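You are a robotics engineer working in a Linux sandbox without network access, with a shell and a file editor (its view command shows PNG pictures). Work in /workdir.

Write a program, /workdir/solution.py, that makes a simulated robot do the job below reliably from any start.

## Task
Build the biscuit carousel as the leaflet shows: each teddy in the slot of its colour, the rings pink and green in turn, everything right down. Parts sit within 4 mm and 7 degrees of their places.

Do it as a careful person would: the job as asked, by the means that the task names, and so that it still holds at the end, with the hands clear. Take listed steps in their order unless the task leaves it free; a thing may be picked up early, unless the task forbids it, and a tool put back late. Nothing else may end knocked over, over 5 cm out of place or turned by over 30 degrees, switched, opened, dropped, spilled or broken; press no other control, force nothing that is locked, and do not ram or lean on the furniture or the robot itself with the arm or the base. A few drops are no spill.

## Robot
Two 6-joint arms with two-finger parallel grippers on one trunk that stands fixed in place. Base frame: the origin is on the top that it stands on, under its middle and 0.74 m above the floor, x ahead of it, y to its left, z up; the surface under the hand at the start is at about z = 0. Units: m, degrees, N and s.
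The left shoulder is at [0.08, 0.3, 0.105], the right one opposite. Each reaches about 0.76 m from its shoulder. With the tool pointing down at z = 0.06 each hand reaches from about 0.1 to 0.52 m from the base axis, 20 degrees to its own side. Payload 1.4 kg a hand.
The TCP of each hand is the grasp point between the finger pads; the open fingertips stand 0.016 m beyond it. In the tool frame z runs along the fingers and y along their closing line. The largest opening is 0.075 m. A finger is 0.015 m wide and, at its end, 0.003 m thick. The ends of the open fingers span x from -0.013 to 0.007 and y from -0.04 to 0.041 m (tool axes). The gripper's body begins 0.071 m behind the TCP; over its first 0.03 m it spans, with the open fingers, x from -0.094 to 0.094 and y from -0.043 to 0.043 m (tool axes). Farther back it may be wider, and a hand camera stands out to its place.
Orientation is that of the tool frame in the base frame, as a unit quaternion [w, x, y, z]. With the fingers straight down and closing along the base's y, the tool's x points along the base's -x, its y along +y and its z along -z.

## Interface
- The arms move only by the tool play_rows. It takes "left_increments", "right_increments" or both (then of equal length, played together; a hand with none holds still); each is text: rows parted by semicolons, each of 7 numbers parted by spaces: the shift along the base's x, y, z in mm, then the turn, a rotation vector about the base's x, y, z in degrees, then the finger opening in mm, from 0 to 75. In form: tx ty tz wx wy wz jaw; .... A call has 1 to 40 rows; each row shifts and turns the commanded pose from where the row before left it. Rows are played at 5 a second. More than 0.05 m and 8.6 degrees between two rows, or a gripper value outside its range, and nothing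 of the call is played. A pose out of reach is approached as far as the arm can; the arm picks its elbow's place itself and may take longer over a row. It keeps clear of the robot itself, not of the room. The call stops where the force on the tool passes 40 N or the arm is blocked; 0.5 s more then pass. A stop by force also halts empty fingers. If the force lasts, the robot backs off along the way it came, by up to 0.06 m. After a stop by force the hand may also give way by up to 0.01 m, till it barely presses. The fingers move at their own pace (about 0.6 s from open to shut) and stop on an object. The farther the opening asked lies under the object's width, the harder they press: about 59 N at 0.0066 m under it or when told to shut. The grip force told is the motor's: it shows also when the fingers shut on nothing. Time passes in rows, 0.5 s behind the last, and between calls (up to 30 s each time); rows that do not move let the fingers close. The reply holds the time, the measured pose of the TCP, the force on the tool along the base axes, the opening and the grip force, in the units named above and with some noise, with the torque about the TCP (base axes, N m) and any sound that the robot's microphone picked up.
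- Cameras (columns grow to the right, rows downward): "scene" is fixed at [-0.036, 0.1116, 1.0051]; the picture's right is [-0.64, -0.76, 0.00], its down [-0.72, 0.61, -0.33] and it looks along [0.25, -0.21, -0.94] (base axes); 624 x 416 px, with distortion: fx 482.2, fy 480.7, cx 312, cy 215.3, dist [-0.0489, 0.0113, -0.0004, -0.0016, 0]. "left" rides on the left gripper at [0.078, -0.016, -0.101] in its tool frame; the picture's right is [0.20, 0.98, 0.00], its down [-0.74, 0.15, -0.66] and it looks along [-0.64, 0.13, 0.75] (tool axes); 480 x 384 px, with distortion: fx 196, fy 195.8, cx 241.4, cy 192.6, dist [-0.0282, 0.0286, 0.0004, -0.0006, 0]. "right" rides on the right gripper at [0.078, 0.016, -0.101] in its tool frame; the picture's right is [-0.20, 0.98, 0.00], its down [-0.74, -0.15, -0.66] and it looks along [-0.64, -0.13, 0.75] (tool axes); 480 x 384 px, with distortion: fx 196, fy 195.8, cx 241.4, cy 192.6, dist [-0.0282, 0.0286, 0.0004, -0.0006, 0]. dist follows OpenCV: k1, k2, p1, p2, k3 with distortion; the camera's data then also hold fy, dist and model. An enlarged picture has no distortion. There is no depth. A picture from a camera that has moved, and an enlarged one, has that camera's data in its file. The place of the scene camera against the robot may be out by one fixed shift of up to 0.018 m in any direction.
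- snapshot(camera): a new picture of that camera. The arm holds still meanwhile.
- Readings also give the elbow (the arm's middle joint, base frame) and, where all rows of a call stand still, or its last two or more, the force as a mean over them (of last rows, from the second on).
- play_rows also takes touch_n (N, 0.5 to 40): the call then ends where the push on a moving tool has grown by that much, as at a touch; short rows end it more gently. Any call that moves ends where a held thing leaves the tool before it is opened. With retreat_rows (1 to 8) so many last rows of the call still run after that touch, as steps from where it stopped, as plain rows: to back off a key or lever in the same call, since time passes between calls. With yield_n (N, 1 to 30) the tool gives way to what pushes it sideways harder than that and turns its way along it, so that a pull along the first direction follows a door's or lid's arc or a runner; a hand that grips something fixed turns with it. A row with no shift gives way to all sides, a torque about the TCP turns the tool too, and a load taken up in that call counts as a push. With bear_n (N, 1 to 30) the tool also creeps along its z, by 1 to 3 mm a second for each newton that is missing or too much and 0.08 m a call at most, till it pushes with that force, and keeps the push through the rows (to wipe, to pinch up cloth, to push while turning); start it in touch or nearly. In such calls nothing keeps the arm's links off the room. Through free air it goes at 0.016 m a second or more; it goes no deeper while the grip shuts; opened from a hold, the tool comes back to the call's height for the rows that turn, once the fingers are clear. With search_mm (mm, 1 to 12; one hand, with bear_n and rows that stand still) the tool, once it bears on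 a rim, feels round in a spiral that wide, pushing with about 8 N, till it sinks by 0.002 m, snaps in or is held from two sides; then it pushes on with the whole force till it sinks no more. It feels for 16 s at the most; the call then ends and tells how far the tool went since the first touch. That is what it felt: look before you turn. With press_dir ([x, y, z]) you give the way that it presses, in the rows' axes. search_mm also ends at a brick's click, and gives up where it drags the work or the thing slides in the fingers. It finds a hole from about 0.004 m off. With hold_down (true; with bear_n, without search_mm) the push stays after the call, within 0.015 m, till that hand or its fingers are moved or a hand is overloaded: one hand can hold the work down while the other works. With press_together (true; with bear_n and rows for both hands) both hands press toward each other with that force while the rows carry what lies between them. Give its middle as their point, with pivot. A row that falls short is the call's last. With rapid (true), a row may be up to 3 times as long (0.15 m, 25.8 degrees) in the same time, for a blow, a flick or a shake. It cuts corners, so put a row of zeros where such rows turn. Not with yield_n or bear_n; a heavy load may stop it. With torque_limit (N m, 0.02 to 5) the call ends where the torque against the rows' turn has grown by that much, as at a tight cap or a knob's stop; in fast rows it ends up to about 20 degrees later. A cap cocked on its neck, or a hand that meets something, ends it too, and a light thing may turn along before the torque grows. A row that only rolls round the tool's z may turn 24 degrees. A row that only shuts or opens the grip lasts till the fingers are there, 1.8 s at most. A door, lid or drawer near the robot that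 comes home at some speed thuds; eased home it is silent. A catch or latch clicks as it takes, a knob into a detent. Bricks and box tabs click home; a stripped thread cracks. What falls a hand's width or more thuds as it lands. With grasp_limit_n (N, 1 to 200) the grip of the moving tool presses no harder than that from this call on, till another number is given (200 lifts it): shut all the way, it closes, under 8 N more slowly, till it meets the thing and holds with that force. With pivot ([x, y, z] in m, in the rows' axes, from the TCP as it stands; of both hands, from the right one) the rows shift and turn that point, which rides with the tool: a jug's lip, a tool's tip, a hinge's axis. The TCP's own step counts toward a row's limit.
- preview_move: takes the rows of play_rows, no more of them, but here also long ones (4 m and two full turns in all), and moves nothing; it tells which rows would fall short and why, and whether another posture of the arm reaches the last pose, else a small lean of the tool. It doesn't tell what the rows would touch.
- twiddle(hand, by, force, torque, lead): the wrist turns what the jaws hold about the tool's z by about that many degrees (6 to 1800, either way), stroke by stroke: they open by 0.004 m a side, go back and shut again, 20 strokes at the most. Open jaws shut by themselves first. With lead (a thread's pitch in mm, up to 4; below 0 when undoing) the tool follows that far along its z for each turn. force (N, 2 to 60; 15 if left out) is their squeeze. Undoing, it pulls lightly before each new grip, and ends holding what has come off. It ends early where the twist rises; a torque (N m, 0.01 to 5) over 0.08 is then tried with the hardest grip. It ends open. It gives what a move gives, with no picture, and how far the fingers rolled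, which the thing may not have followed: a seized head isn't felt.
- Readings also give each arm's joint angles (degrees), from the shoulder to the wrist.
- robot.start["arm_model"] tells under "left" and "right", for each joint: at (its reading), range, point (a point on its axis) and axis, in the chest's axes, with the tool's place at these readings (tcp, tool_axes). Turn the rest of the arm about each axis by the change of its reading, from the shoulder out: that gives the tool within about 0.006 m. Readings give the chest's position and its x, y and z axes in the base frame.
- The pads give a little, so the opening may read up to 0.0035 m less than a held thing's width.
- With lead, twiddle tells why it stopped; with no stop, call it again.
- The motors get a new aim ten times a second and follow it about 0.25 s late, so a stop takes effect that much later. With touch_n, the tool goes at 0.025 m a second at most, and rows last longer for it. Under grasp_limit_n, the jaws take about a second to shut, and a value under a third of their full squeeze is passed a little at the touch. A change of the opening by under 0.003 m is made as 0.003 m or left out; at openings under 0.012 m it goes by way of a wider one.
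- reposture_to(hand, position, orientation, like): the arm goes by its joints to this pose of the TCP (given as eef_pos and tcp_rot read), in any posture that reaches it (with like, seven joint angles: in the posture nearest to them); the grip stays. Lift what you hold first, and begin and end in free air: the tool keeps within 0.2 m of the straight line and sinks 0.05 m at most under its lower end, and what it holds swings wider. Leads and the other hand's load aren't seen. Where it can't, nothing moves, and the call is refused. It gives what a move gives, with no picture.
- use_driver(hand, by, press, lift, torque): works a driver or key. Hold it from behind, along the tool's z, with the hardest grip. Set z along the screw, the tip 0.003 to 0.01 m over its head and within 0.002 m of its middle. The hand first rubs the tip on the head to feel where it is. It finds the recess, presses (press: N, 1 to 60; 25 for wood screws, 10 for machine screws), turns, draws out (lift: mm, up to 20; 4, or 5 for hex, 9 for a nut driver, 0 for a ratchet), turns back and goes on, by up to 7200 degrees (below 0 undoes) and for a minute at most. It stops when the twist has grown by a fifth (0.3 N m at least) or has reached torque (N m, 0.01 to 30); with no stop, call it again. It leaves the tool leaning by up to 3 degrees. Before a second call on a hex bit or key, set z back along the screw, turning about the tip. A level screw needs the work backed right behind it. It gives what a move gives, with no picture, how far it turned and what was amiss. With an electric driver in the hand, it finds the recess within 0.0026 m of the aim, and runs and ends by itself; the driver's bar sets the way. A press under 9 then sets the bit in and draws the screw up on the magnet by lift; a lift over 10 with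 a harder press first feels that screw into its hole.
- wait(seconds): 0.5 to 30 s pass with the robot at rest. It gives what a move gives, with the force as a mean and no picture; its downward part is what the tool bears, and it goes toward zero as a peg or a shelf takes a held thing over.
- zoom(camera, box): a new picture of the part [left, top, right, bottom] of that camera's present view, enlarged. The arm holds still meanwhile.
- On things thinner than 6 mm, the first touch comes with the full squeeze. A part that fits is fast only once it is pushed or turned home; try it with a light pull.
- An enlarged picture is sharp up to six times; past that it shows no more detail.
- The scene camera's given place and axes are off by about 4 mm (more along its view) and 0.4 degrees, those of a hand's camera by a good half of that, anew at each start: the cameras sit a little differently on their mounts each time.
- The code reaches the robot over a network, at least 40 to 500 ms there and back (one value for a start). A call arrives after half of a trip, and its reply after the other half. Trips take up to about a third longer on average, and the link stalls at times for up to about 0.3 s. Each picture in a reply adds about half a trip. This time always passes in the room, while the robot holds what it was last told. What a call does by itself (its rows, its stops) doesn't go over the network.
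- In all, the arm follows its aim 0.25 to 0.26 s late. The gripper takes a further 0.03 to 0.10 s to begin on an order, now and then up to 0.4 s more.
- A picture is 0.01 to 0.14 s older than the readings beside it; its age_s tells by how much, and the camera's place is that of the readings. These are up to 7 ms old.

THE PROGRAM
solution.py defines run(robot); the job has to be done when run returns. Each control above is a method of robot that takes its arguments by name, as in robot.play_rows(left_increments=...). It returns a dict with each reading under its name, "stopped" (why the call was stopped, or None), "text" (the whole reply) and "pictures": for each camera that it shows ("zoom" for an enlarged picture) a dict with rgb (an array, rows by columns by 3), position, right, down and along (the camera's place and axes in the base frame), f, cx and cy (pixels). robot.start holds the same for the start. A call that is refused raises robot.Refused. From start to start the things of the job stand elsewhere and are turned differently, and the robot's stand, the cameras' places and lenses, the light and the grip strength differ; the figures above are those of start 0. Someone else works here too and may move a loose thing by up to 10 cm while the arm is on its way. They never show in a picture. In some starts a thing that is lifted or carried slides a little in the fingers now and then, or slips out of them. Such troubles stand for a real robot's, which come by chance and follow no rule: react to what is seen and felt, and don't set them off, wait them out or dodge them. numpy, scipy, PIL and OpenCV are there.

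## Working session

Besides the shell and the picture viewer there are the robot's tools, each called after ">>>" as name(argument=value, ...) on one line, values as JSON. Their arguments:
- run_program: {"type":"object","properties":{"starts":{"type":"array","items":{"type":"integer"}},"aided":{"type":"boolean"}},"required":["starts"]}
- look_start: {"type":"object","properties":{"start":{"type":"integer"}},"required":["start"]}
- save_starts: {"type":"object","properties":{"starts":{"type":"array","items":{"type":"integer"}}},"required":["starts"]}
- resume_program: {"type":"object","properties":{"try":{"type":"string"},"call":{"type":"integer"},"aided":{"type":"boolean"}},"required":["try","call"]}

Start 0 reads:
time_s: 0.0
left_eef_pos: [0.3965, 0.2956, 0.1307]
left_tcp_rot: [-0.003, -0.001, 1.0, -0.004]
left_force: [-0.7, 0.3, -1.0]
left_moment: [-0.01, 0.0, 0.01]
left_gripper_width: 0.075
left_grasp_force: 0.0
left_joint angles: [0.4, 25.0, 0.0, 72.8, 82.6, 89.6, 0.6]
left_elbow: [0.191, 0.299, 0.3439]
right_eef_pos: [0.3964, -0.2958, 0.1244]
right_tcp_rot: [-0.01, -0.007, 1.0, 0.005]
right_force: [-0.1, -0.7, 0.0]
right_moment: [0.0, 0.0, 0.01]
right_gripper_width: 0.075
right_grasp_force: 0.2
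right_joint angles: [0.5, 25.4, 0.0, 73.7, 81.9, 89.5, -0.3]
right_elbow: [0.193, -0.299, 0.3429]
chest position: [-0.0001, -0.0001, 0.1051]
chest axes: [[1.0, 0.0, 0.0], [0.0, 1.0, 0.0], [0.0, 0.0, 1.0]]
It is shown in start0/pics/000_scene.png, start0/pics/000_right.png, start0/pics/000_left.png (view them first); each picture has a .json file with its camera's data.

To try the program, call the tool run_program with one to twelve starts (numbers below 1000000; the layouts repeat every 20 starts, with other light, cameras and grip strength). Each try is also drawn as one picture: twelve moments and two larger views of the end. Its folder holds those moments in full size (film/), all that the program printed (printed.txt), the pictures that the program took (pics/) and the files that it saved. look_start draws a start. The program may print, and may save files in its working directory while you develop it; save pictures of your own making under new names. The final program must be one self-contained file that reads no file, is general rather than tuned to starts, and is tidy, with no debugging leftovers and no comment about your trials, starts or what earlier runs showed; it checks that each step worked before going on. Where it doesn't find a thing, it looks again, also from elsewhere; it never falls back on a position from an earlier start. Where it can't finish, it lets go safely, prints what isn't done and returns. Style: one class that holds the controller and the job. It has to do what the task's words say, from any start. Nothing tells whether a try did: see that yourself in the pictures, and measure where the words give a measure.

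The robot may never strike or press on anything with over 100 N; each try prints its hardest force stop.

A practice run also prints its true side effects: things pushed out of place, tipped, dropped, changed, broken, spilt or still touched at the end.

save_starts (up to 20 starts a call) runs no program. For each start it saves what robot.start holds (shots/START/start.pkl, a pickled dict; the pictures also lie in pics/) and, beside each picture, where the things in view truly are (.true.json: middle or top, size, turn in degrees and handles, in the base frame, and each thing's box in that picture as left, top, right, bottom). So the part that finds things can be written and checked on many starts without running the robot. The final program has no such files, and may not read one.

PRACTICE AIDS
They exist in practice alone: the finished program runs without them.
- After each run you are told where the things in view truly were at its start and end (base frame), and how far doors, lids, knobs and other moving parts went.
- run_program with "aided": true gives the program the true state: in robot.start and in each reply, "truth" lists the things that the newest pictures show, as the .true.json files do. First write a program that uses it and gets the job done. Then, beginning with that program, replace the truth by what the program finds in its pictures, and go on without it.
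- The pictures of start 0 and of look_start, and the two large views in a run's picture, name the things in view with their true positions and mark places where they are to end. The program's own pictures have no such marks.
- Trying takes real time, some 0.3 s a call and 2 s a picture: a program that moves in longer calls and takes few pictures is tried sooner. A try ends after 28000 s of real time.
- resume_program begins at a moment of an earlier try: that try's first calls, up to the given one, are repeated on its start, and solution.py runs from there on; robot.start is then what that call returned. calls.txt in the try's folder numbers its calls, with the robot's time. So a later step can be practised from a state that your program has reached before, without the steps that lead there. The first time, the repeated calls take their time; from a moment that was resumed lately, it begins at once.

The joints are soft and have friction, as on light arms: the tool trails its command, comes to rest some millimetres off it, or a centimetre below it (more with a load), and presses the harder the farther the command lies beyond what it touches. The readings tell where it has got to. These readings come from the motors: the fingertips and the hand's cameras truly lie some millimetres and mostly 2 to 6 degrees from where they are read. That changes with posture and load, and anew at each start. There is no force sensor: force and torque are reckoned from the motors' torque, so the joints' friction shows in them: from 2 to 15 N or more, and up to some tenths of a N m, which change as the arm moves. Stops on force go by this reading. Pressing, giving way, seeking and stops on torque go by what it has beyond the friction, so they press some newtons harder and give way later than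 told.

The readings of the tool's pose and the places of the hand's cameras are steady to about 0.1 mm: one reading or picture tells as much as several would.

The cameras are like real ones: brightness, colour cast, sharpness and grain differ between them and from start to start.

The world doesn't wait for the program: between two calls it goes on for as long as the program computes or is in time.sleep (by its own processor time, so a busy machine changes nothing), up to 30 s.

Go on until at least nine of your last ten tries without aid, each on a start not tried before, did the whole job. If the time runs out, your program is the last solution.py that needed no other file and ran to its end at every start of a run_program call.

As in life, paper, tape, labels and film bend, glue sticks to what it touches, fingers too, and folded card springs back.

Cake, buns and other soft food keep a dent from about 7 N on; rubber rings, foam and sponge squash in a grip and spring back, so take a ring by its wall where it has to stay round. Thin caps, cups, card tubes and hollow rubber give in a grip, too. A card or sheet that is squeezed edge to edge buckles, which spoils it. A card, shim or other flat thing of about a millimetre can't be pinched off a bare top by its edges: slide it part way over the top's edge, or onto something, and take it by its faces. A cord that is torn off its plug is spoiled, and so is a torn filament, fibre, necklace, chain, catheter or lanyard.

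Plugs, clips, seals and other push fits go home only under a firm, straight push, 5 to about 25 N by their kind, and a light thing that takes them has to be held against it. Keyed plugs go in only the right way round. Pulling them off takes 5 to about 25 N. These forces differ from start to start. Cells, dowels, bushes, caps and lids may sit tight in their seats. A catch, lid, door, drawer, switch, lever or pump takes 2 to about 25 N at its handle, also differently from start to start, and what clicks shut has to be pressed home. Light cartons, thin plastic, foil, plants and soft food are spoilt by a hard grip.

```bash
cd /workdir; ls -laR . | head -50; cat start0/pics/*.json; nproc; free -g; python3 -c "import cv2, numpy, scipy; print(cv2.__version__, numpy.__version__, scipy.__version__)"
```

```text
.:
total 16
drwxr-xr-x  4 agent agent 4096 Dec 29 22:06 .
drwxr-xr-x 22 root  root  4096 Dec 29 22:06 ..
drwxr-xr-x  2 agent agent 4096 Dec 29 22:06 pics
drwxr-xr-x  3 agent agent 4096 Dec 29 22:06 start0

./pics:
total 8
drwxr-xr-x 2 agent agent 4096 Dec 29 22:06 .
drwxr-xr-x 4 agent agent 4096 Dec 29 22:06 ..

./start0:
total 12
drwxr-xr-x 3 agent agent 4096 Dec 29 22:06 .
drwxr-xr-x 4 agent agent 4096 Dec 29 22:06 ..
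drwxr-xr-x 2 agent agent 4096 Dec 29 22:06 pics

./start0/pics:
total 1044
drwxr-xr-x 2 agent agent   4096 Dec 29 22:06 .
drwxr-xr-x 3 agent agent   4096 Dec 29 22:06 ..
-rw-r--r-- 1 agent agent    277 Jan  1  1970 000_left.json
-rw-r--r-- 1 agent agent 274758 Jan  1  1970 000_left.png
-rw-r--r-- 1 agent agent    278 Jan  1  1970 000_right.json
-rw-r--r-- 1 agent agent 295395 Jan  1  1970 000_right.png
-rw-r--r-- 1 agent agent    278 Jan  1  1970 000_scene.json
-rw-r--r-- 1 agent agent 468285 Jan  1  1970 000_scene.png
{"position": [0.3195, 0.2801, 0.2314], "right": [-0.2044, 0.9789, -0.0067], "down": [0.7421, 0.1594, 0.6511], "along": [0.6384, 0.1281, -0.759], "f": 196.0, "cx": 241.4, "cy": 192.6, "fy": 195.8, "dist": [-0.0282, 0.0286, 0.0004, -0.0006, 0], "model": "radial", "age_s": 0.051}{"position": [0.3194, -0.2821, 0.2258], "right": [0.1901, 0.9817, 0.0057], "down": [0.7521, -0.1494, 0.642], "along": [0.6311, -0.1177, -0.7667], "f": 196.0, "cx": 241.4, "cy": 192.6, "fy": 195.8, "dist": [-0.0282, 0.0286, 0.0004, -0.0006, 0], "model": "radial", "age_s": 0.035}{"position": [-0.036, 0.1116, 1.0051], "right": [-0.6444, -0.7647, 0.0], "down": [-0.721, 0.6076, -0.3332], "along": [0.2548, -0.2147, -0.9429], "f": 482.2, "cx": 312.0, "cy": 215.3, "fy": 480.7, "dist": [-0.0489, 0.0113, -0.0004, -0.0016, 0], "model": "radial", "age_s": 0.097}2
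               total        used        free      shared  buff/cache   available
Mem:               3           0           3           0           0           3
Swap:              0           0           0
4.12.0 2.3.5 1.16.1
```

View /workdir/start0/pics/000_scene.png

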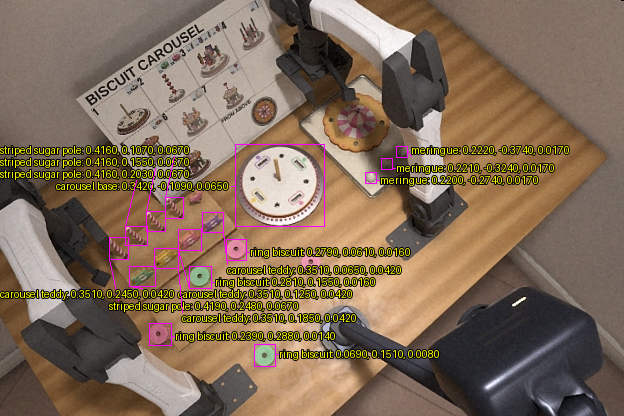

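View /workdir/start0/pics/000_right.png

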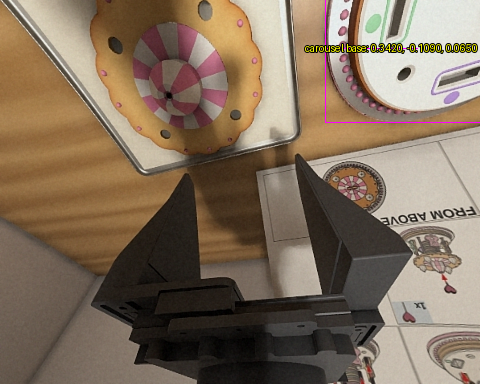

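View /workdir/start0/pics/000_left.png

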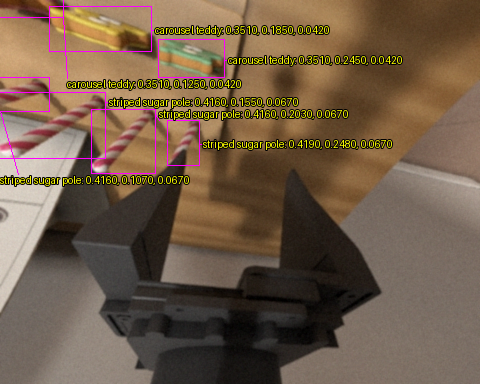

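>>> save_starts(starts=[0,1,2,3,4,5,6,7,8,9,10,11,12,13,14,15,16,17,18,19])

```text
shots/0: start.pkl, pics/000_scene.true.json, pics/000_right.true.json, pics/000_left.true.json
shots/1: start.pkl, pics/000_scene.true.json, pics/000_right.true.json, pics/000_left.true.json
shots/2: start.pkl, pics/000_scene.true.json, pics/000_right.true.json, pics/000_left.true.json
shots/3: start.pkl, pics/000_scene.true.json, pics/000_right.true.json, pics/000_left.true.json
shots/4: start.pkl, pics/000_scene.true.json, pics/000_right.true.json, pics/000_left.true.json
shots/5: start.pkl, pics/000_scene.true.json, pics/000_right.true.json, pics/000_left.true.json
shots/6: start.pkl, pics/000_scene.true.json, pics/000_right.true.json, pics/000_left.true.json
shots/7: start.pkl, pics/000_scene.true.json, pics/000_right.true.json, pics/000_left.true.json
shots/8: start.pkl, pics/000_scene.true.json, pics/000_right.true.json, pics/000_left.true.json
shots/9: start.pkl, pics/000_scene.true.json, pics/000_right.true.json, pics/000_left.true.json
shots/10: start.pkl, pics/000_scene.true.json, pics/000_right.true.json, pics/000_left.true.json
shots/11: start.pkl, pics/000_scene.true.json, pics/000_right.true.json, pics/000_left.true.json
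shots/12: start.pkl, pics/000_scene.true.json, pics/000_right.true.json, pics/000_left.true.json
shots/13: start.pkl, pics/000_scene.true.json, pics/000_right.true.json, pics/000_left.true.json
shots/14: start.pkl, pics/000_scene.true.json, pics/000_right.true.json, pics/000_left.true.json
shots/15: start.pkl, pics/000_scene.true.json, pics/000_right.true.json, pics/000_left.true.json
shots/16: start.pkl, pics/000_scene.true.json, pics/000_right.true.json, pics/000_left.true.json
shots/17: start.pkl, pics/000_scene.true.json, pics/000_right.true.json, pics/000_left.true.json
shots/18: start.pkl, pics/000_scene.true.json, pics/000_right.true.json, pics/000_left.true.json
shots/19: start.pkl, pics/000_scene.true.json, pics/000_right.true.json, pics/000_left.true.json
```

>>> look_start(start=1)

```text
time_s: 0.0
left_eef_pos: [0.3963, 0.2957, 0.1138]
left_tcp_rot: [-0.003, -0.001, 1.0, -0.004]
left_force: [-0.5, 0.0, -0.5]
left_moment: [-0.02, -0.02, 0.0]
left_gripper_width: 0.0751
left_grasp_force: 0.1
left_joint angles: [0.4, 24.6, 0.0, 77.2, 78.6, 89.5, 0.5]
left_elbow: [0.1901, 0.299, 0.3451]
right_eef_pos: [0.3974, -0.2958, 0.1263]
right_tcp_rot: [-0.003, 0.002, 1.0, 0.003]
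right_force: [0.7, 0.1, 0.4]
right_moment: [0.01, -0.01, -0.01]
right_gripper_width: 0.0751
right_grasp_force: 0.0
right_joint angles: [0.5, 25.1, 0.0, 73.7, 81.6, 89.7, 0.6]
right_elbow: [0.1919, -0.2989, 0.3439]
chest position: [0.0002, 0.0, 0.1052]
chest axes: [[1.0, 0.0, 0.0], [0.0, 1.0, 0.0], [0.0, 0.0, 1.0]]
pictures: runs/002_start1/pics/000_scene.png, runs/002_start1/pics/000_right.png, runs/002_start1/pics/000_left.png
```

```bash
cd /workdir; ls -R shots/0 runs | head -40; python3 -c "
import json
for n in ['scene','left','right']:
    d=json.load(open('shots/0/pics/000_%s.true.json'%n))
    print(n)
    if isinstance(d,dict):
        for k,v in d.items():
            if isinstance(v,list):
                print(k)
                for x in v: print('  ',x)
            else: print(k,v)
    else:
        for x in d: print(x)
"
python3 -c "
import pickle
d=pickle.load(open('shots/0/start.pkl','rb'))
for k,v in d.items():
    if k=='pictures':
        for c,p in v.items(): print(c,{a:(b if a!='rgb' else b.shape) for a,b in p.items()})
    else: print(k,repr(v))
"
```

```text
runs:
002_start1

runs/002_start1:
pics

runs/002_start1/pics:
000_left.json
000_left.png
000_right.json
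000_right.png
000_scene.json
000_scene.png

shots/0:
pics
start.pkl

shots/0/pics:
000_left.json
000_left.png
000_left.true.json
000_right.json
000_right.png
000_right.true.json
000_scene.json
000_scene.png
000_scene.true.json
scene
time_s 0.0
things
   {'name': 'carousel base', 'centre': [0.342, -0.109, 0.065], 'size': [0.2, 0.2, 0.131], 'yaw': -89.0, 'tilt': 0, 'foot_top_z': [0.0, 0.131], 'box': [235, 144, 324, 226]}
   {'name': 'carousel teddy', 'centre': [0.351, 0.125, 0.042], 'size': [0.05, 0.01, 0.064], 'yaw': -90.0, 'tilt': 0, 'foot_top_z': [0.01, 0.074], 'box': [178, 229, 201, 250]}
   {'name': 'striped sugar pole', 'centre': [0.419, 0.248, 0.067], 'size': [0.009, 0.009, 0.118], 'yaw': -90.0, 'tilt': 5, 'foot_top_z': [0.008, 0.126], 'box': [109, 237, 128, 259]}
   {'name': 'meringue', 'centre': [0.22, -0.274, 0.017], 'size': [0.024, 0.024, 0.026], 'yaw': -89.0, 'tilt': 0, 'foot_top_z': [0.004, 0.03], 'box': [365, 172, 376, 183]}
   {'name': 'carousel teddy', 'centre': [0.351, 0.245, 0.042], 'size': [0.05, 0.01, 0.064], 'yaw': -90.0, 'tilt': 0, 'foot_top_z': [0.01, 0.074], 'box': [129, 266, 155, 286]}
   {'name': 'striped sugar pole', 'centre': [0.416, 0.203, 0.067], 'size': [0.009, 0.009, 0.118], 'yaw': -90.0, 'tilt': 0, 'foot_top_z': [0.008, 0.126], 'box': [125, 226, 147, 245]}
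   {'name': 'meringue', 'centre': [0.221, -0.324, 0.017], 'size': [0.024, 0.024, 0.026], 'yaw': -89.0, 'tilt': 0, 'foot_top_z': [0.004, 0.03], 'box': [381, 158, 392, 169]}
   {'name': 'carousel teddy', 'centre': [0.351, 0.065, 0.042], 'size': [0.05, 0.01, 0.064], 'yaw': -90.0, 'tilt': 0, 'foot_top_z': [0.01, 0.074], 'box': [202, 212, 223, 232]}
   {'name': 'striped sugar pole', 'centre': [0.416, 0.155, 0.067], 'size': [0.009, 0.009, 0.118], 'yaw': -90.0, 'tilt': 0, 'foot_top_z': [0.008, 0.126], 'box': [146, 211, 165, 231]}
   {'name': 'meringue', 'centre': [0.222, -0.374, 0.017], 'size': [0.024, 0.024, 0.026], 'yaw': -89.0, 'tilt': 0, 'foot_top_z': [0.004, 0.03], 'box': [396, 146, 407, 157]}
   {'name': 'carousel teddy', 'centre': [0.351, 0.185, 0.042], 'size': [0.05, 0.01, 0.064], 'yaw': -90.0, 'tilt': 0, 'foot_top_z': [0.01, 0.074], 'box': [154, 248, 178, 268]}
   {'name': 'striped sugar pole', 'centre': [0.416, 0.107, 0.067], 'size': [0.009, 0.009, 0.118], 'yaw': -90.0, 'tilt': 0, 'foot_top_z': [0.008, 0.126], 'box': [165, 197, 183, 218]}
   {'name': 'ring biscuit', 'centre': [0.239, 0.288, 0.014], 'size': [0.043, 0.043, 0.016], 'yaw': -178.0, 'tilt': 17, 'foot_top_z': [0.0, 0.028], 'box': [149, 323, 171, 345]}
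   {'name': 'ring biscuit', 'centre': [0.281, 0.155, 0.016], 'size': [0.043, 0.043, 0.016], 'yaw': -90.0, 'tilt': 0, 'foot_top_z': [0.008, 0.024], 'box': [189, 266, 211, 288]}
   {'name': 'ring biscuit', 'centre': [0.279, 0.061, 0.016], 'size': [0.043, 0.043, 0.016], 'yaw': 14.0, 'tilt': 0, 'foot_top_z': [0.008, 0.024], 'box': [226, 239, 246, 260]}
   {'name': 'ring biscuit', 'centre': [0.069, 0.151, 0.008], 'size': [0.043, 0.043, 0.016], 'yaw': -159.0, 'tilt': 0, 'foot_top_z': [0.0, 0.016], 'box': [254, 344, 275, 366]}
left
time_s 0.0
things
   {'name': 'carousel base', 'centre': [0.342, -0.109, 0.065], 'size': [0.2, 0.2, 0.131], 'yaw': -89.0, 'tilt': 0, 'foot_top_z': [0.0, 0.131]}
   {'name': 'carousel teddy', 'centre': [0.351, 0.125, 0.042], 'size': [0.05, 0.01, 0.064], 'yaw': -90.0, 'tilt': 0, 'foot_top_z': [0.01, 0.074], 'box': [-29, -23, 63, 17]}
   {'name': 'striped sugar pole', 'centre': [0.419, 0.248, 0.067], 'size': [0.009, 0.009, 0.118], 'yaw': -90.0, 'tilt': 5, 'foot_top_z': [0.008, 0.126], 'box': [167, 120, 199, 165]}
   {'name': 'meringue', 'centre': [0.22, -0.274, 0.017], 'size': [0.024, 0.024, 0.026], 'yaw': -89.0, 'tilt': 0, 'foot_top_z': [0.004, 0.03]}
   {'name': 'carousel teddy', 'centre': [0.351, 0.245, 0.042], 'size': [0.05, 0.01, 0.064], 'yaw': -90.0, 'tilt': 0, 'foot_top_z': [0.01, 0.074], 'box': [158, 39, 224, 77]}
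   {'name': 'striped sugar pole', 'centre': [0.416, 0.203, 0.067], 'size': [0.009, 0.009, 0.118], 'yaw': -90.0, 'tilt': 0, 'foot_top_z': [0.008, 0.126], 'box': [91, 109, 155, 173]}
   {'name': 'meringue', 'centre': [0.221, -0.324, 0.017], 'size': [0.024, 0.024, 0.026], 'yaw': -89.0, 'tilt': 0, 'foot_top_z': [0.004, 0.03]}
   {'name': 'carousel teddy', 'centre': [0.351, 0.065, 0.042], 'size': [0.05, 0.01, 0.064], 'yaw': -90.0, 'tilt': 0, 'foot_top_z': [0.01, 0.074]}
   {'name': 'striped sugar pole', 'centre': [0.416, 0.155, 0.067], 'size': [0.009, 0.009, 0.118], 'yaw': -90.0, 'tilt': 0, 'foot_top_z': [0.008, 0.126], 'box': [-4, 92, 105, 158]}
   {'name': 'meringue', 'centre': [0.222, -0.374, 0.017], 'size': [0.024, 0.024, 0.026], 'yaw': -89.0, 'tilt': 0, 'foot_top_z': [0.004, 0.03]}
   {'name': 'carousel teddy', 'centre': [0.351, 0.185, 0.042], 'size': [0.05, 0.01, 0.064], 'yaw': -90.0, 'tilt': 0, 'foot_top_z': [0.01, 0.074], 'box': [49, 6, 151, 51]}
   {'name': 'striped sugar pole', 'centre': [0.416, 0.107, 0.067], 'size': [0.009, 0.009, 0.118], 'yaw': -90.0, 'tilt': 0, 'foot_top_z': [0.008, 0.126], 'box': [-13, 77, 49, 111]}
   {'name': 'ring biscuit', 'centre': [0.239, 0.288, 0.014], 'size': [0.043, 0.043, 0.016], 'yaw': -178.0, 'tilt': 17, 'foot_top_z': [0.0, 0.028]}
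   {'name': 'ring biscuit', 'centre': [0.281, 0.155, 0.016], 'size': [0.043, 0.043, 0.016], 'yaw': -90.0, 'tilt': 0, 'foot_top_z': [0.008, 0.024]}
   {'name': 'ring biscuit', 'centre': [0.279, 0.061, 0.016], 'size': [0.043, 0.043, 0.016], 'yaw': 14.0, 'tilt': 0, 'foot_top_z': [0.008, 0.024]}
   {'name': 'ring biscuit', 'centre': [0.069, 0.151, 0.008], 'size': [0.043, 0.043, 0.016], 'yaw': -159.0, 'tilt': 0, 'foot_top_z': [0.0, 0.016]}
right
time_s 0.0
things
   {'name': 'carousel base', 'centre': [0.342, -0.109, 0.065], 'size': [0.2, 0.2, 0.131], 'yaw': -89.0, 'tilt': 0, 'foot_top_z': [0.0, 0.131], 'box': [325, -22, 510, 122]}
   {'name': 'carousel teddy', 'centre': [0.351, 0.125, 0.042], 'size': [0.05, 0.01, 0.064], 'yaw': -90.0, 'tilt': 0, 'foot_top_z': [0.01, 0.074]}
   {'name': 'striped sugar pole', 'centre': [0.419, 0.248, 0.067], 'size': [0.009, 0.009, 0.118], 'yaw': -90.0, 'tilt': 5, 'foot_top_z': [0.008, 0.126]}
   {'name': 'meringue', 'centre': [0.22, -0.274, 0.017], 'size': [0.024, 0.024, 0.026], 'yaw': -89.0, 'tilt': 0, 'foot_top_z': [0.004, 0.03]}
   {'name': 'carousel teddy', 'centre': [0.351, 0.245, 0.042], 'size': [0.05, 0.01, 0.064], 'yaw': -90.0, 'tilt': 0, 'foot_top_z': [0.01, 0.074]}
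   {'name': 'striped sugar pole', 'centre': [0.416, 0.203, 0.067], 'size': [0.009, 0.009, 0.118], 'yaw': -90.0, 'tilt': 0, 'foot_top_z': [0.008, 0.126]}
   {'name': 'meringue', 'centre': [0.221, -0.324, 0.017], 'size': [0.024, 0.024, 0.026], 'yaw': -89.0, 'tilt': 0, 'foot_top_z': [0.004, 0.03]}
   {'name': 'carousel teddy', 'centre': [0.351, 0.065, 0.042], 'size': [0.05, 0.01, 0.064], 'yaw': -90.0, 'tilt': 0, 'foot_top_z': [0.01, 0.074]}
   {'name': 'striped sugar pole', 'centre': [0.416, 0.155, 0.067], 'size': [0.009, 0.009, 0.118], 'yaw': -90.0, 'tilt': 0, 'foot_top_z': [0.008, 0.126]}
   {'name': 'meringue', 'centre': [0.222, -0.374, 0.017], 'size': [0.024, 0.024, 0.026], 'yaw': -89.0, 'tilt': 0, 'foot_top_z': [0.004, 0.03]}
   {'name': 'carousel teddy', 'centre': [0.351, 0.185, 0.042], 'size': [0.05, 0.01, 0.064], 'yaw': -90.0, 'tilt': 0, 'foot_top_z': [0.01, 0.074]}
   {'name': 'striped sugar pole', 'centre': [0.416, 0.107, 0.067], 'size': [0.009, 0.009, 0.118], 'yaw': -90.0, 'tilt': 0, 'foot_top_z': [0.008, 0.126]}
   {'name': 'ring biscuit', 'centre': [0.239, 0.288, 0.014], 'size': [0.043, 0.043, 0.016], 'yaw': -178.0, 'tilt': 17, 'foot_top_z': [0.0, 0.028]}
   {'name': 'ring biscuit', 'centre': [0.281, 0.155, 0.016], 'size': [0.043, 0.043, 0.016], 'yaw': -90.0, 'tilt': 0, 'foot_top_z': [0.008, 0.024]}
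   {'name': 'ring biscuit', 'centre': [0.279, 0.061, 0.016], 'size': [0.043, 0.043, 0.016], 'yaw': 14.0, 'tilt': 0, 'foot_top_z': [0.008, 0.024]}
   {'name': 'ring biscuit', 'centre': [0.069, 0.151, 0.008], 'size': [0.043, 0.043, 0.016], 'yaw': -159.0, 'tilt': 0, 'foot_top_z': [0.0, 0.016]}
stopped None
text 'time_s: 0.0\nleft_eef_pos: [0.3965, 0.2956, 0.1307]\nleft_tcp_rot: [-0.003, -0.001, 1.0, -0.004]\nleft_force: [-0.7, 0.3, -1.0]\nleft_moment: [-0.01, 0.0, 0.01]\nleft_gripper_width: 0.075\nleft_grasp_force: 0.0\nleft_joint angles: [0.4, 25.0, 0.0, 72.8, 82.6, 89.6, 0.6]\nleft_elbow: [0.191, 0.299, 0.3439]\nright_eef_pos: [0.3964, -0.2958, 0.1244]\nright_tcp_rot: [-0.01, -0.007, 1.0, 0.005]\nright_force: [-0.1, -0.7, 0.0]\nright_moment: [0.0, 0.0, 0.01]\nright_gripper_width: 0.075\nright_grasp_force: 0.2\nright_joint angles: [0.5, 25.4, 0.0, 73.7, 81.9, 89.5, -0.3]\nright_elbow: [0.193, -0.299, 0.3429]\nchest position: [-0.0001, -0.0001, 0.1051]\nchest axes: [[1.0, 0.0, 0.0], [0.0, 1.0, 0.0], [0.0, 0.0, 1.0]]'
time_s 0.0
left_eef_pos [0.3965, 0.2956, 0.1307]
left_tcp_rot [-0.003, -0.001, 1.0, -0.004]
left_force [-0.7, 0.3, -1.0]
left_moment [-0.01, 0.0, 0.01]
left_gripper_width 0.075
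left_grasp_force 0.0
left_joint angles [0.4, 25.0, 0.0, 72.8, 82.6, 89.6, 0.6]
left_elbow [0.191, 0.299, 0.3439]
right_eef_pos [0.3964, -0.2958, 0.1244]
right_tcp_rot [-0.01, -0.007, 1.0, 0.005]
right_force [-0.1, -0.7, 0.0]
right_moment [0.0, 0.0, 0.01]
right_gripper_width 0.075
right_grasp_force 0.2
right_joint angles [0.5, 25.4, 0.0, 73.7, 81.9, 89.5, -0.3]
right_elbow [0.193, -0.299, 0.3429]
chest position [-0.0001, -0.0001, 0.1051]
chest axes [[1.0, 0.0, 0.0], [0.0, 1.0, 0.0], [0.0, 0.0, 1.0]]
scene {'position': array([-0.036 ,  0.1116,  1.0051]), 'right': array([-0.6444, -0.7647,  0.    ]), 'down': array([-0.721 ,  0.6076, -0.3332]), 'along': array([ 0.2548, -0.2147, -0.9429]), 'f': 482.2, 'cx': 312.0, 'cy': 215.3, 'fy': 480.7, 'dist': array([-0.0489,  0.0113, -0.0004, -0.0016,  0.    ]), 'model': 'radial', 'age_s': 0.097, 'rgb': (416, 624, 3)}
right {'position': array([ 0.3194, -0.2821,  0.2258]), 'right': array([0.1901, 0.9817, 0.0057]), 'down': array([ 0.7521, -0.1494,  0.642 ]), 'along': array([ 0.6311, -0.1177, -0.7667]), 'f': 196.0, 'cx': 241.4, 'cy': 192.6, 'fy': 195.8, 'dist': array([-0.0282,  0.0286,  0.0004, -0.0006,  0.    ]), 'model': 'radial', 'age_s': 0.035, 'rgb': (384, 480, 3)}
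left {'position': array([0.3195, 0.2801, 0.2314]), 'right': array([-0.2044,  0.9789, -0.0067]), 'down': array([0.7421, 0.1594, 0.6511]), 'along': array([ 0.6384,  0.1281, -0.759 ]), 'f': 196.0, 'cx': 241.4, 'cy': 192.6, 'fy': 195.8, 'dist': array([-0.0282,  0.0286,  0.0004, -0.0006,  0.    ]), 'model': 'radial', 'age_s': 0.051, 'rgb': (384, 480, 3)}
arm_model {'left': {'at': [0.45, 24.98, 0.0, 72.78, 82.64, 89.56, 0.58], 'range': [[-148.0, 173.0], [-88.0, 118.0], [0.0, 0.0], [2.0, 175.0], [-88.0, 88.0], [2.0, 178.0], [-118.0, 118.0]], 'point': [[0.06, 0.3, -0.0409], [0.08, 0.2998, 0.0], [0.08, 0.2998, 0.0], [0.1915, 0.2989, 0.2393], [0.4423, 0.297, 0.2657], [0.4813, 0.2967, 0.1914], [0.4416, 0.2967, 0.1564]], 'axis': [[0.0, 0.0, -1.0], [0.0078, 1.0, 0.0], [0.0, 0.0, 0.0], [0.0078, 1.0, 0.0], [0.0078, 1.0, 0.0], [0.9999, -0.0078, -0.007], [0.0071, 0.0077, 0.9999]], 'slides': [False, False, False, False, False, False, False], 'tcp': [0.3966, 0.2956, 0.0257], 'tool_axes': [[-1.0, -0.0023, 0.0071], [-0.0023, 1.0, -0.0076], [-0.0071, -0.0077, -0.9999]]}, 'right': {'at': [0.49, 25.45, 0.0, 73.7, 81.93, 89.45, -0.32], 'range': [[-148.0, 173.0], [-88.0, 118.0], [0.0, 0.0], [2.0, 175.0], [-88.0, 88.0], [2.0, 178.0], [-118.0, 118.0]], 'point': [[0.06, -0.3, -0.0409], [0.08, -0.2998, 0.0], [0.08, -0.2998, 0.0], [0.1934, -0.2988, 0.2384], [0.4448, -0.2967, 0.2587], [0.4829, -0.2964, 0.184], [0.4428, -0.2964, 0.1494]], 'axis': [[0.0, 0.0, 1.0], [-0.0085, 1.0, 0.0], [0.0, 0.0, 0.0], [-0.0085, 1.0, 0.0], [-0.0085, 1.0, 0.0], [-0.9998, -0.0085, 0.0188], [-0.0189, 0.0094, -0.9998]], 'slides': [False, False, False, False, False, False, False], 'tcp': [0.3963, -0.2958, 0.0193], 'tool_axes': [[-0.9997, -0.014, 0.0188], [-0.0138, 0.9999, 0.0096], [-0.0189, 0.0094, -0.9998]]}}
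```

View /workdir/runs/002_start1/pics/000_scene.png

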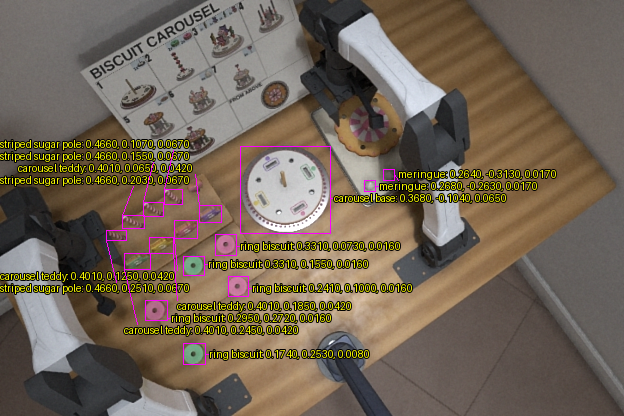

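```bash
cd /workdir; cat > solution.py <<'EOF'
def run(robot):
    for box in ([75,0,315,180],[80,60,184,130],[130,35,234,105],[180,5,284,75],[100,110,204,180],[160,80,264,150],[210,70,314,140],[228,140,332,230],[100,180,250,300],[290,70,420,210],[140,230,340,380]):
        r = robot.zoom(camera="scene", box=box)
        p = r["pictures"]["zoom"]
        print(box, p["rgb"].shape, {k:v for k,v in p.items() if k!="rgb"})
    print(r["text"])
    print([m for m in dir(robot) if not m.startswith('__')])
EOF
python3 - <<'EOF'
from PIL import Image
import pickle, numpy as np
ims=[pickle.load(open(f'/workdir/shots/{i}/start.pkl','rb'))['pictures']['scene']['rgb'] for i in range(20)]
print([im.shape for im in ims])
import os
os.makedirs('/workdir/v',exist_ok=True)
for k in range(0,20,6):
    sub=ims[k:k+6]
    while len(sub)<6: sub.append(np.zeros_like(ims[0]))
    Image.fromarray(np.vstack([np.hstack(sub[0:3]),np.hstack(sub[3:6])])).save(f'/workdir/v/m{k}.png')
EOF
```

```text
[(416, 624, 3), (416, 624, 3), (416, 624, 3), (416, 624, 3), (416, 624, 3), (416, 624, 3), (416, 624, 3), (416, 624, 3), (416, 624, 3), (416, 624, 3), (416, 624, 3), (416, 624, 3), (416, 624, 3), (416, 624, 3), (416, 624, 3), (416, 624, 3), (416, 624, 3), (416, 624, 3), (416, 624, 3), (416, 624, 3)]
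```

>>> run_program(starts=[0])

```text
start 0: the program ran to its end; ended at 1 s after 11 calls; force stops 0; side effects: none; picture: runs/003_start0/film.png
truly, at the start (base frame, m): carousel base middle [0.342, -0.109, 0.065], turned -89.0 degrees; carousel teddy middle [0.351, 0.125, 0.042], turned -90.0 degrees; striped sugar pole middle [0.419, 0.248, 0.067], turned -90.0 degrees; meringue middle [0.22, -0.274, 0.017], turned -89.0 degrees; carousel teddy middle [0.351, 0.245, 0.042], turned -90.0 degrees; striped sugar pole middle [0.416, 0.203, 0.067], turned -90.0 degrees; meringue middle [0.221, -0.324, 0.017], turned -89.0 degrees; carousel teddy middle [0.351, 0.065, 0.042], turned -90.0 degrees; striped sugar pole middle [0.416, 0.155, 0.067], turned -90.0 degrees; meringue middle [0.222, -0.374, 0.017], turned -89.0 degrees; carousel teddy middle [0.351, 0.185, 0.042], turned -90.0 degrees; striped sugar pole middle [0.416, 0.107, 0.067], turned -90.0 degrees; ring biscuit middle [0.239, 0.288, 0.014], turned -178.0 degrees; ring biscuit middle [0.281, 0.155, 0.016], turned -90.0 degrees; ring biscuit middle [0.279, 0.061, 0.016], turned 14.0 degrees; ring biscuit middle [0.069, 0.151, 0.008], turned -159.0 degrees
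truly, at the end (base frame, m): carousel base middle [0.342, -0.109, 0.065], turned -89.0 degrees; carousel teddy middle [0.351, 0.125, 0.042], turned -90.0 degrees; striped sugar pole middle [0.419, 0.248, 0.067], turned -90.0 degrees; meringue middle [0.22, -0.274, 0.017], turned -89.0 degrees; carousel teddy middle [0.351, 0.245, 0.042], turned -90.0 degrees; striped sugar pole middle [0.416, 0.203, 0.067], turned -90.0 degrees; meringue middle [0.221, -0.324, 0.017], turned -89.0 degrees; carousel teddy middle [0.351, 0.065, 0.042], turned -90.0 degrees; striped sugar pole middle [0.416, 0.155, 0.067], turned -90.0 degrees; meringue middle [0.222, -0.374, 0.017], turned -89.0 degrees; carousel teddy middle [0.351, 0.185, 0.042], turned -90.0 degrees; striped sugar pole middle [0.416, 0.107, 0.067], turned -90.0 degrees; ring biscuit middle [0.239, 0.288, 0.014], turned -178.0 degrees; ring biscuit middle [0.281, 0.155, 0.016], turned -90.0 degrees; ring biscuit middle [0.279, 0.061, 0.016], turned 14.0 degrees; ring biscuit middle [0.069, 0.151, 0.008], turned -159.0 degrees
osition': array([-0.036 ,  0.1116,  1.0051]), 'right': array([-0.6444, -0.7647,  0.    ]), 'down': array([-0.721 ,  0.6076, -0.3332]), 'along': array([ 0.2548, -0.2147, -0.9429]), 'f': 2770.2, 'cx': 1064.8, 'cy': 1051.1, 'age_s': 0.09}
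[180, 5, 284, 75] (414, 624, 3) {'position': array([-0.036 ,  0.1116,  1.0051]), 'right': array([-0.6444, -0.7647,  0.    ]), 'down': array([-0.721 ,  0.6076, -0.3332]), 'along': array([ 0.2548, -0.2147, -0.9429]), 'f': 2770.2, 'cx': 775.4, 'cy': 1225.3, 'age_s': 0.056}
[100, 110, 204, 180] (414, 624, 3) {'position': array([-0.036 ,  0.1116,  1.0051]), 'right': array([-0.6444, -0.7647,  0.    ]), 'down': array([-0.721 ,  0.6076, -0.3332]), 'along': array([ 0.2548, -0.2147, -0.9429]), 'f': 2803.5, 'cx': 1248.2, 'cy': 620.0, 'age_s': 0.079}
[160, 80, 264, 150] (414, 624, 3) {'position': array([-0.036 ,  0.1116,  1.0051]), 'right': array([-0.6444, -0.7647,  0.    ]), 'down': array([-0.721 ,  0.6076, -0.3332]), 'along': array([ 0.2548, -0.2147, -0.9429]), 'f': 2806.8, 'cx': 896.9, 'cy': 795.3, 'age_s': 0.112}
[210, 70, 314, 140] (414, 624, 3) {'position': array([-0.036 ,  0.1116,  1.0051]), 'right': array([-0.6444, -0.7647,  0.    ]), 'down': array([-0.721 ,  0.6076, -0.3332]), 'along': array([ 0.2548, -0.2147, -0.9429]), 'f': 2813.6, 'cx': 604.9, 'cy': 855.1, 'age_s': 0.058}
[228, 140, 332, 230] (414, 624, 3) {'position': array([-0.036 ,  0.1116,  1.0051]), 'right': array([-0.6444, -0.7647,  0.    ]), 'down': array([-0.721 ,  0.6076, -0.3332]), 'along': array([ 0.2548, -0.2147, -0.9429]), 'f': 2207.2, 'cx': 458.4, 'cy': 346.1, 'age_s': 0.102}
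[100, 180, 250, 300] (414, 624, 3) {'position': array([-0.036 ,  0.1116,  1.0051]), 'right': array([-0.6444, -0.7647,  0.    ]), 'down': array([-0.721 ,  0.6076, -0.3332]), 'along': array([ 0.2548, -0.2147, -0.9429]), 'f': 1643.4, 'cx': 782.0, 'cy': 121.4, 'age_s': 0.068}
[290, 70, 420, 210] (414, 624, 3) {'position': array([-0.036 ,  0.1116,  1.0051]), 'right': array([-0.6444, -0.7647,  0.    ]), 'down': array([-0.721 ,  0.6076, -0.3332]), 'along': array([ 0.2548, -0.2147, -0.9429]), 'f': 1410.2, 'cx': 184.9, 'cy': 429.3, 'age_s': 0.091}
[140, 230, 340, 380] (414, 624, 3) {'position': array([-0.036 ,  0.1116,  1.0051]), 'right': array([-0.6444, -0.7647,  0.    ]), 'down': array([-0.721 ,  0.6076, -0.3332]), 'along': array([ 0.2548, -0.2147, -0.9429]), 'f': 1311.2, 'cx': 509.5, 'cy': -40.3, 'age_s': 0.057}
2.72 times; it has an f, cx and cy of its own
['Refused', '_answer', '_n', 'start']
```

```bash
cd /workdir; ls runs/003_start0 runs/003_start0/pics; cat runs/003_start0/printed.txt | tail -5; cat runs/003_start0/calls.txt
```

```text
runs/003_start0:
calls.txt
film
film.png
pics
printed.txt
solution.py

runs/003_start0/pics:
000_left.json
000_left.png
000_right.json
000_right.png
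000_scene.json
000_scene.png
001_zoom.json
001_zoom.png
002_zoom.json
002_zoom.png
003_zoom.json
003_zoom.png
004_zoom.json
004_zoom.png
005_zoom.json
005_zoom.png
006_zoom.json
006_zoom.png
007_zoom.json
007_zoom.png
008_zoom.json
008_zoom.png
009_zoom.json
009_zoom.png
010_zoom.json
010_zoom.png
011_zoom.json
011_zoom.png
[100, 180, 250, 300] (414, 624, 3) {'position': array([-0.036 ,  0.1116,  1.0051]), 'right': array([-0.6444, -0.7647,  0.    ]), 'down': array([-0.721 ,  0.6076, -0.3332]), 'along': array([ 0.2548, -0.2147, -0.9429]), 'f': 1643.4, 'cx': 782.0, 'cy': 121.4, 'age_s': 0.068}
[290, 70, 420, 210] (414, 624, 3) {'position': array([-0.036 ,  0.1116,  1.0051]), 'right': array([-0.6444, -0.7647,  0.    ]), 'down': array([-0.721 ,  0.6076, -0.3332]), 'along': array([ 0.2548, -0.2147, -0.9429]), 'f': 1410.2, 'cx': 184.9, 'cy': 429.3, 'age_s': 0.091}
[140, 230, 340, 380] (414, 624, 3) {'position': array([-0.036 ,  0.1116,  1.0051]), 'right': array([-0.6444, -0.7647,  0.    ]), 'down': array([-0.721 ,  0.6076, -0.3332]), 'along': array([ 0.2548, -0.2147, -0.9429]), 'f': 1311.2, 'cx': 509.5, 'cy': -40.3, 'age_s': 0.057}
2.72 times; it has an f, cx and cy of its own
['Refused', '_answer', '_n', 'start']
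1 0.1 s zoom
2 0.1 s zoom
3 0.3 s zoom
4 0.4 s zoom
5 0.5 s zoom
6 0.6 s zoom
7 0.6 s zoom
8 0.7 s zoom
9 0.8 s zoom
10 0.9 s zoom
11 1.0 s zoom
```

View /workdir/v/m0.png

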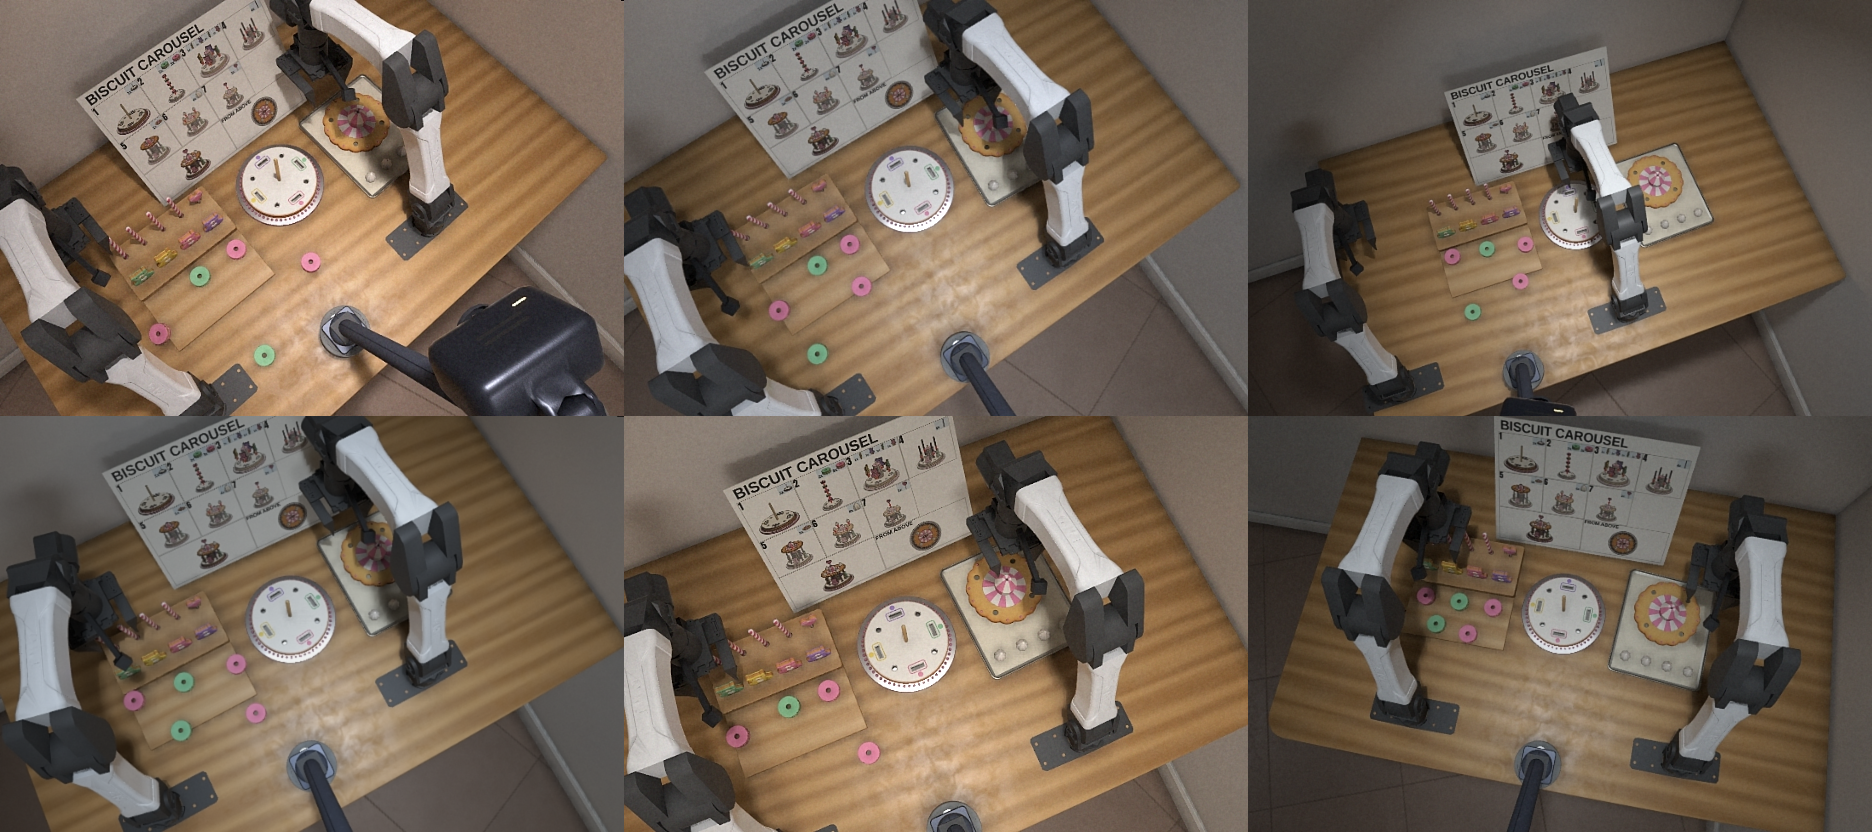

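```bash
cd /workdir; python3 - <<'EOF'
from PIL import Image
import numpy as np
L=lambda i: np.array(Image.open(f'runs/003_start0/pics/{i:03d}_zoom.png').convert('RGB'))
Image.fromarray(np.vstack([np.hstack([L(2),L(3),L(4)]),np.hstack([L(5),L(6),L(7)])])).save('v/leaf.png')
Image.fromarray(np.vstack([np.hstack([L(8),L(9)]),np.hstack([L(10),L(11)])])).save('v/parts.png')
EOF
```

```text
(no output)
```

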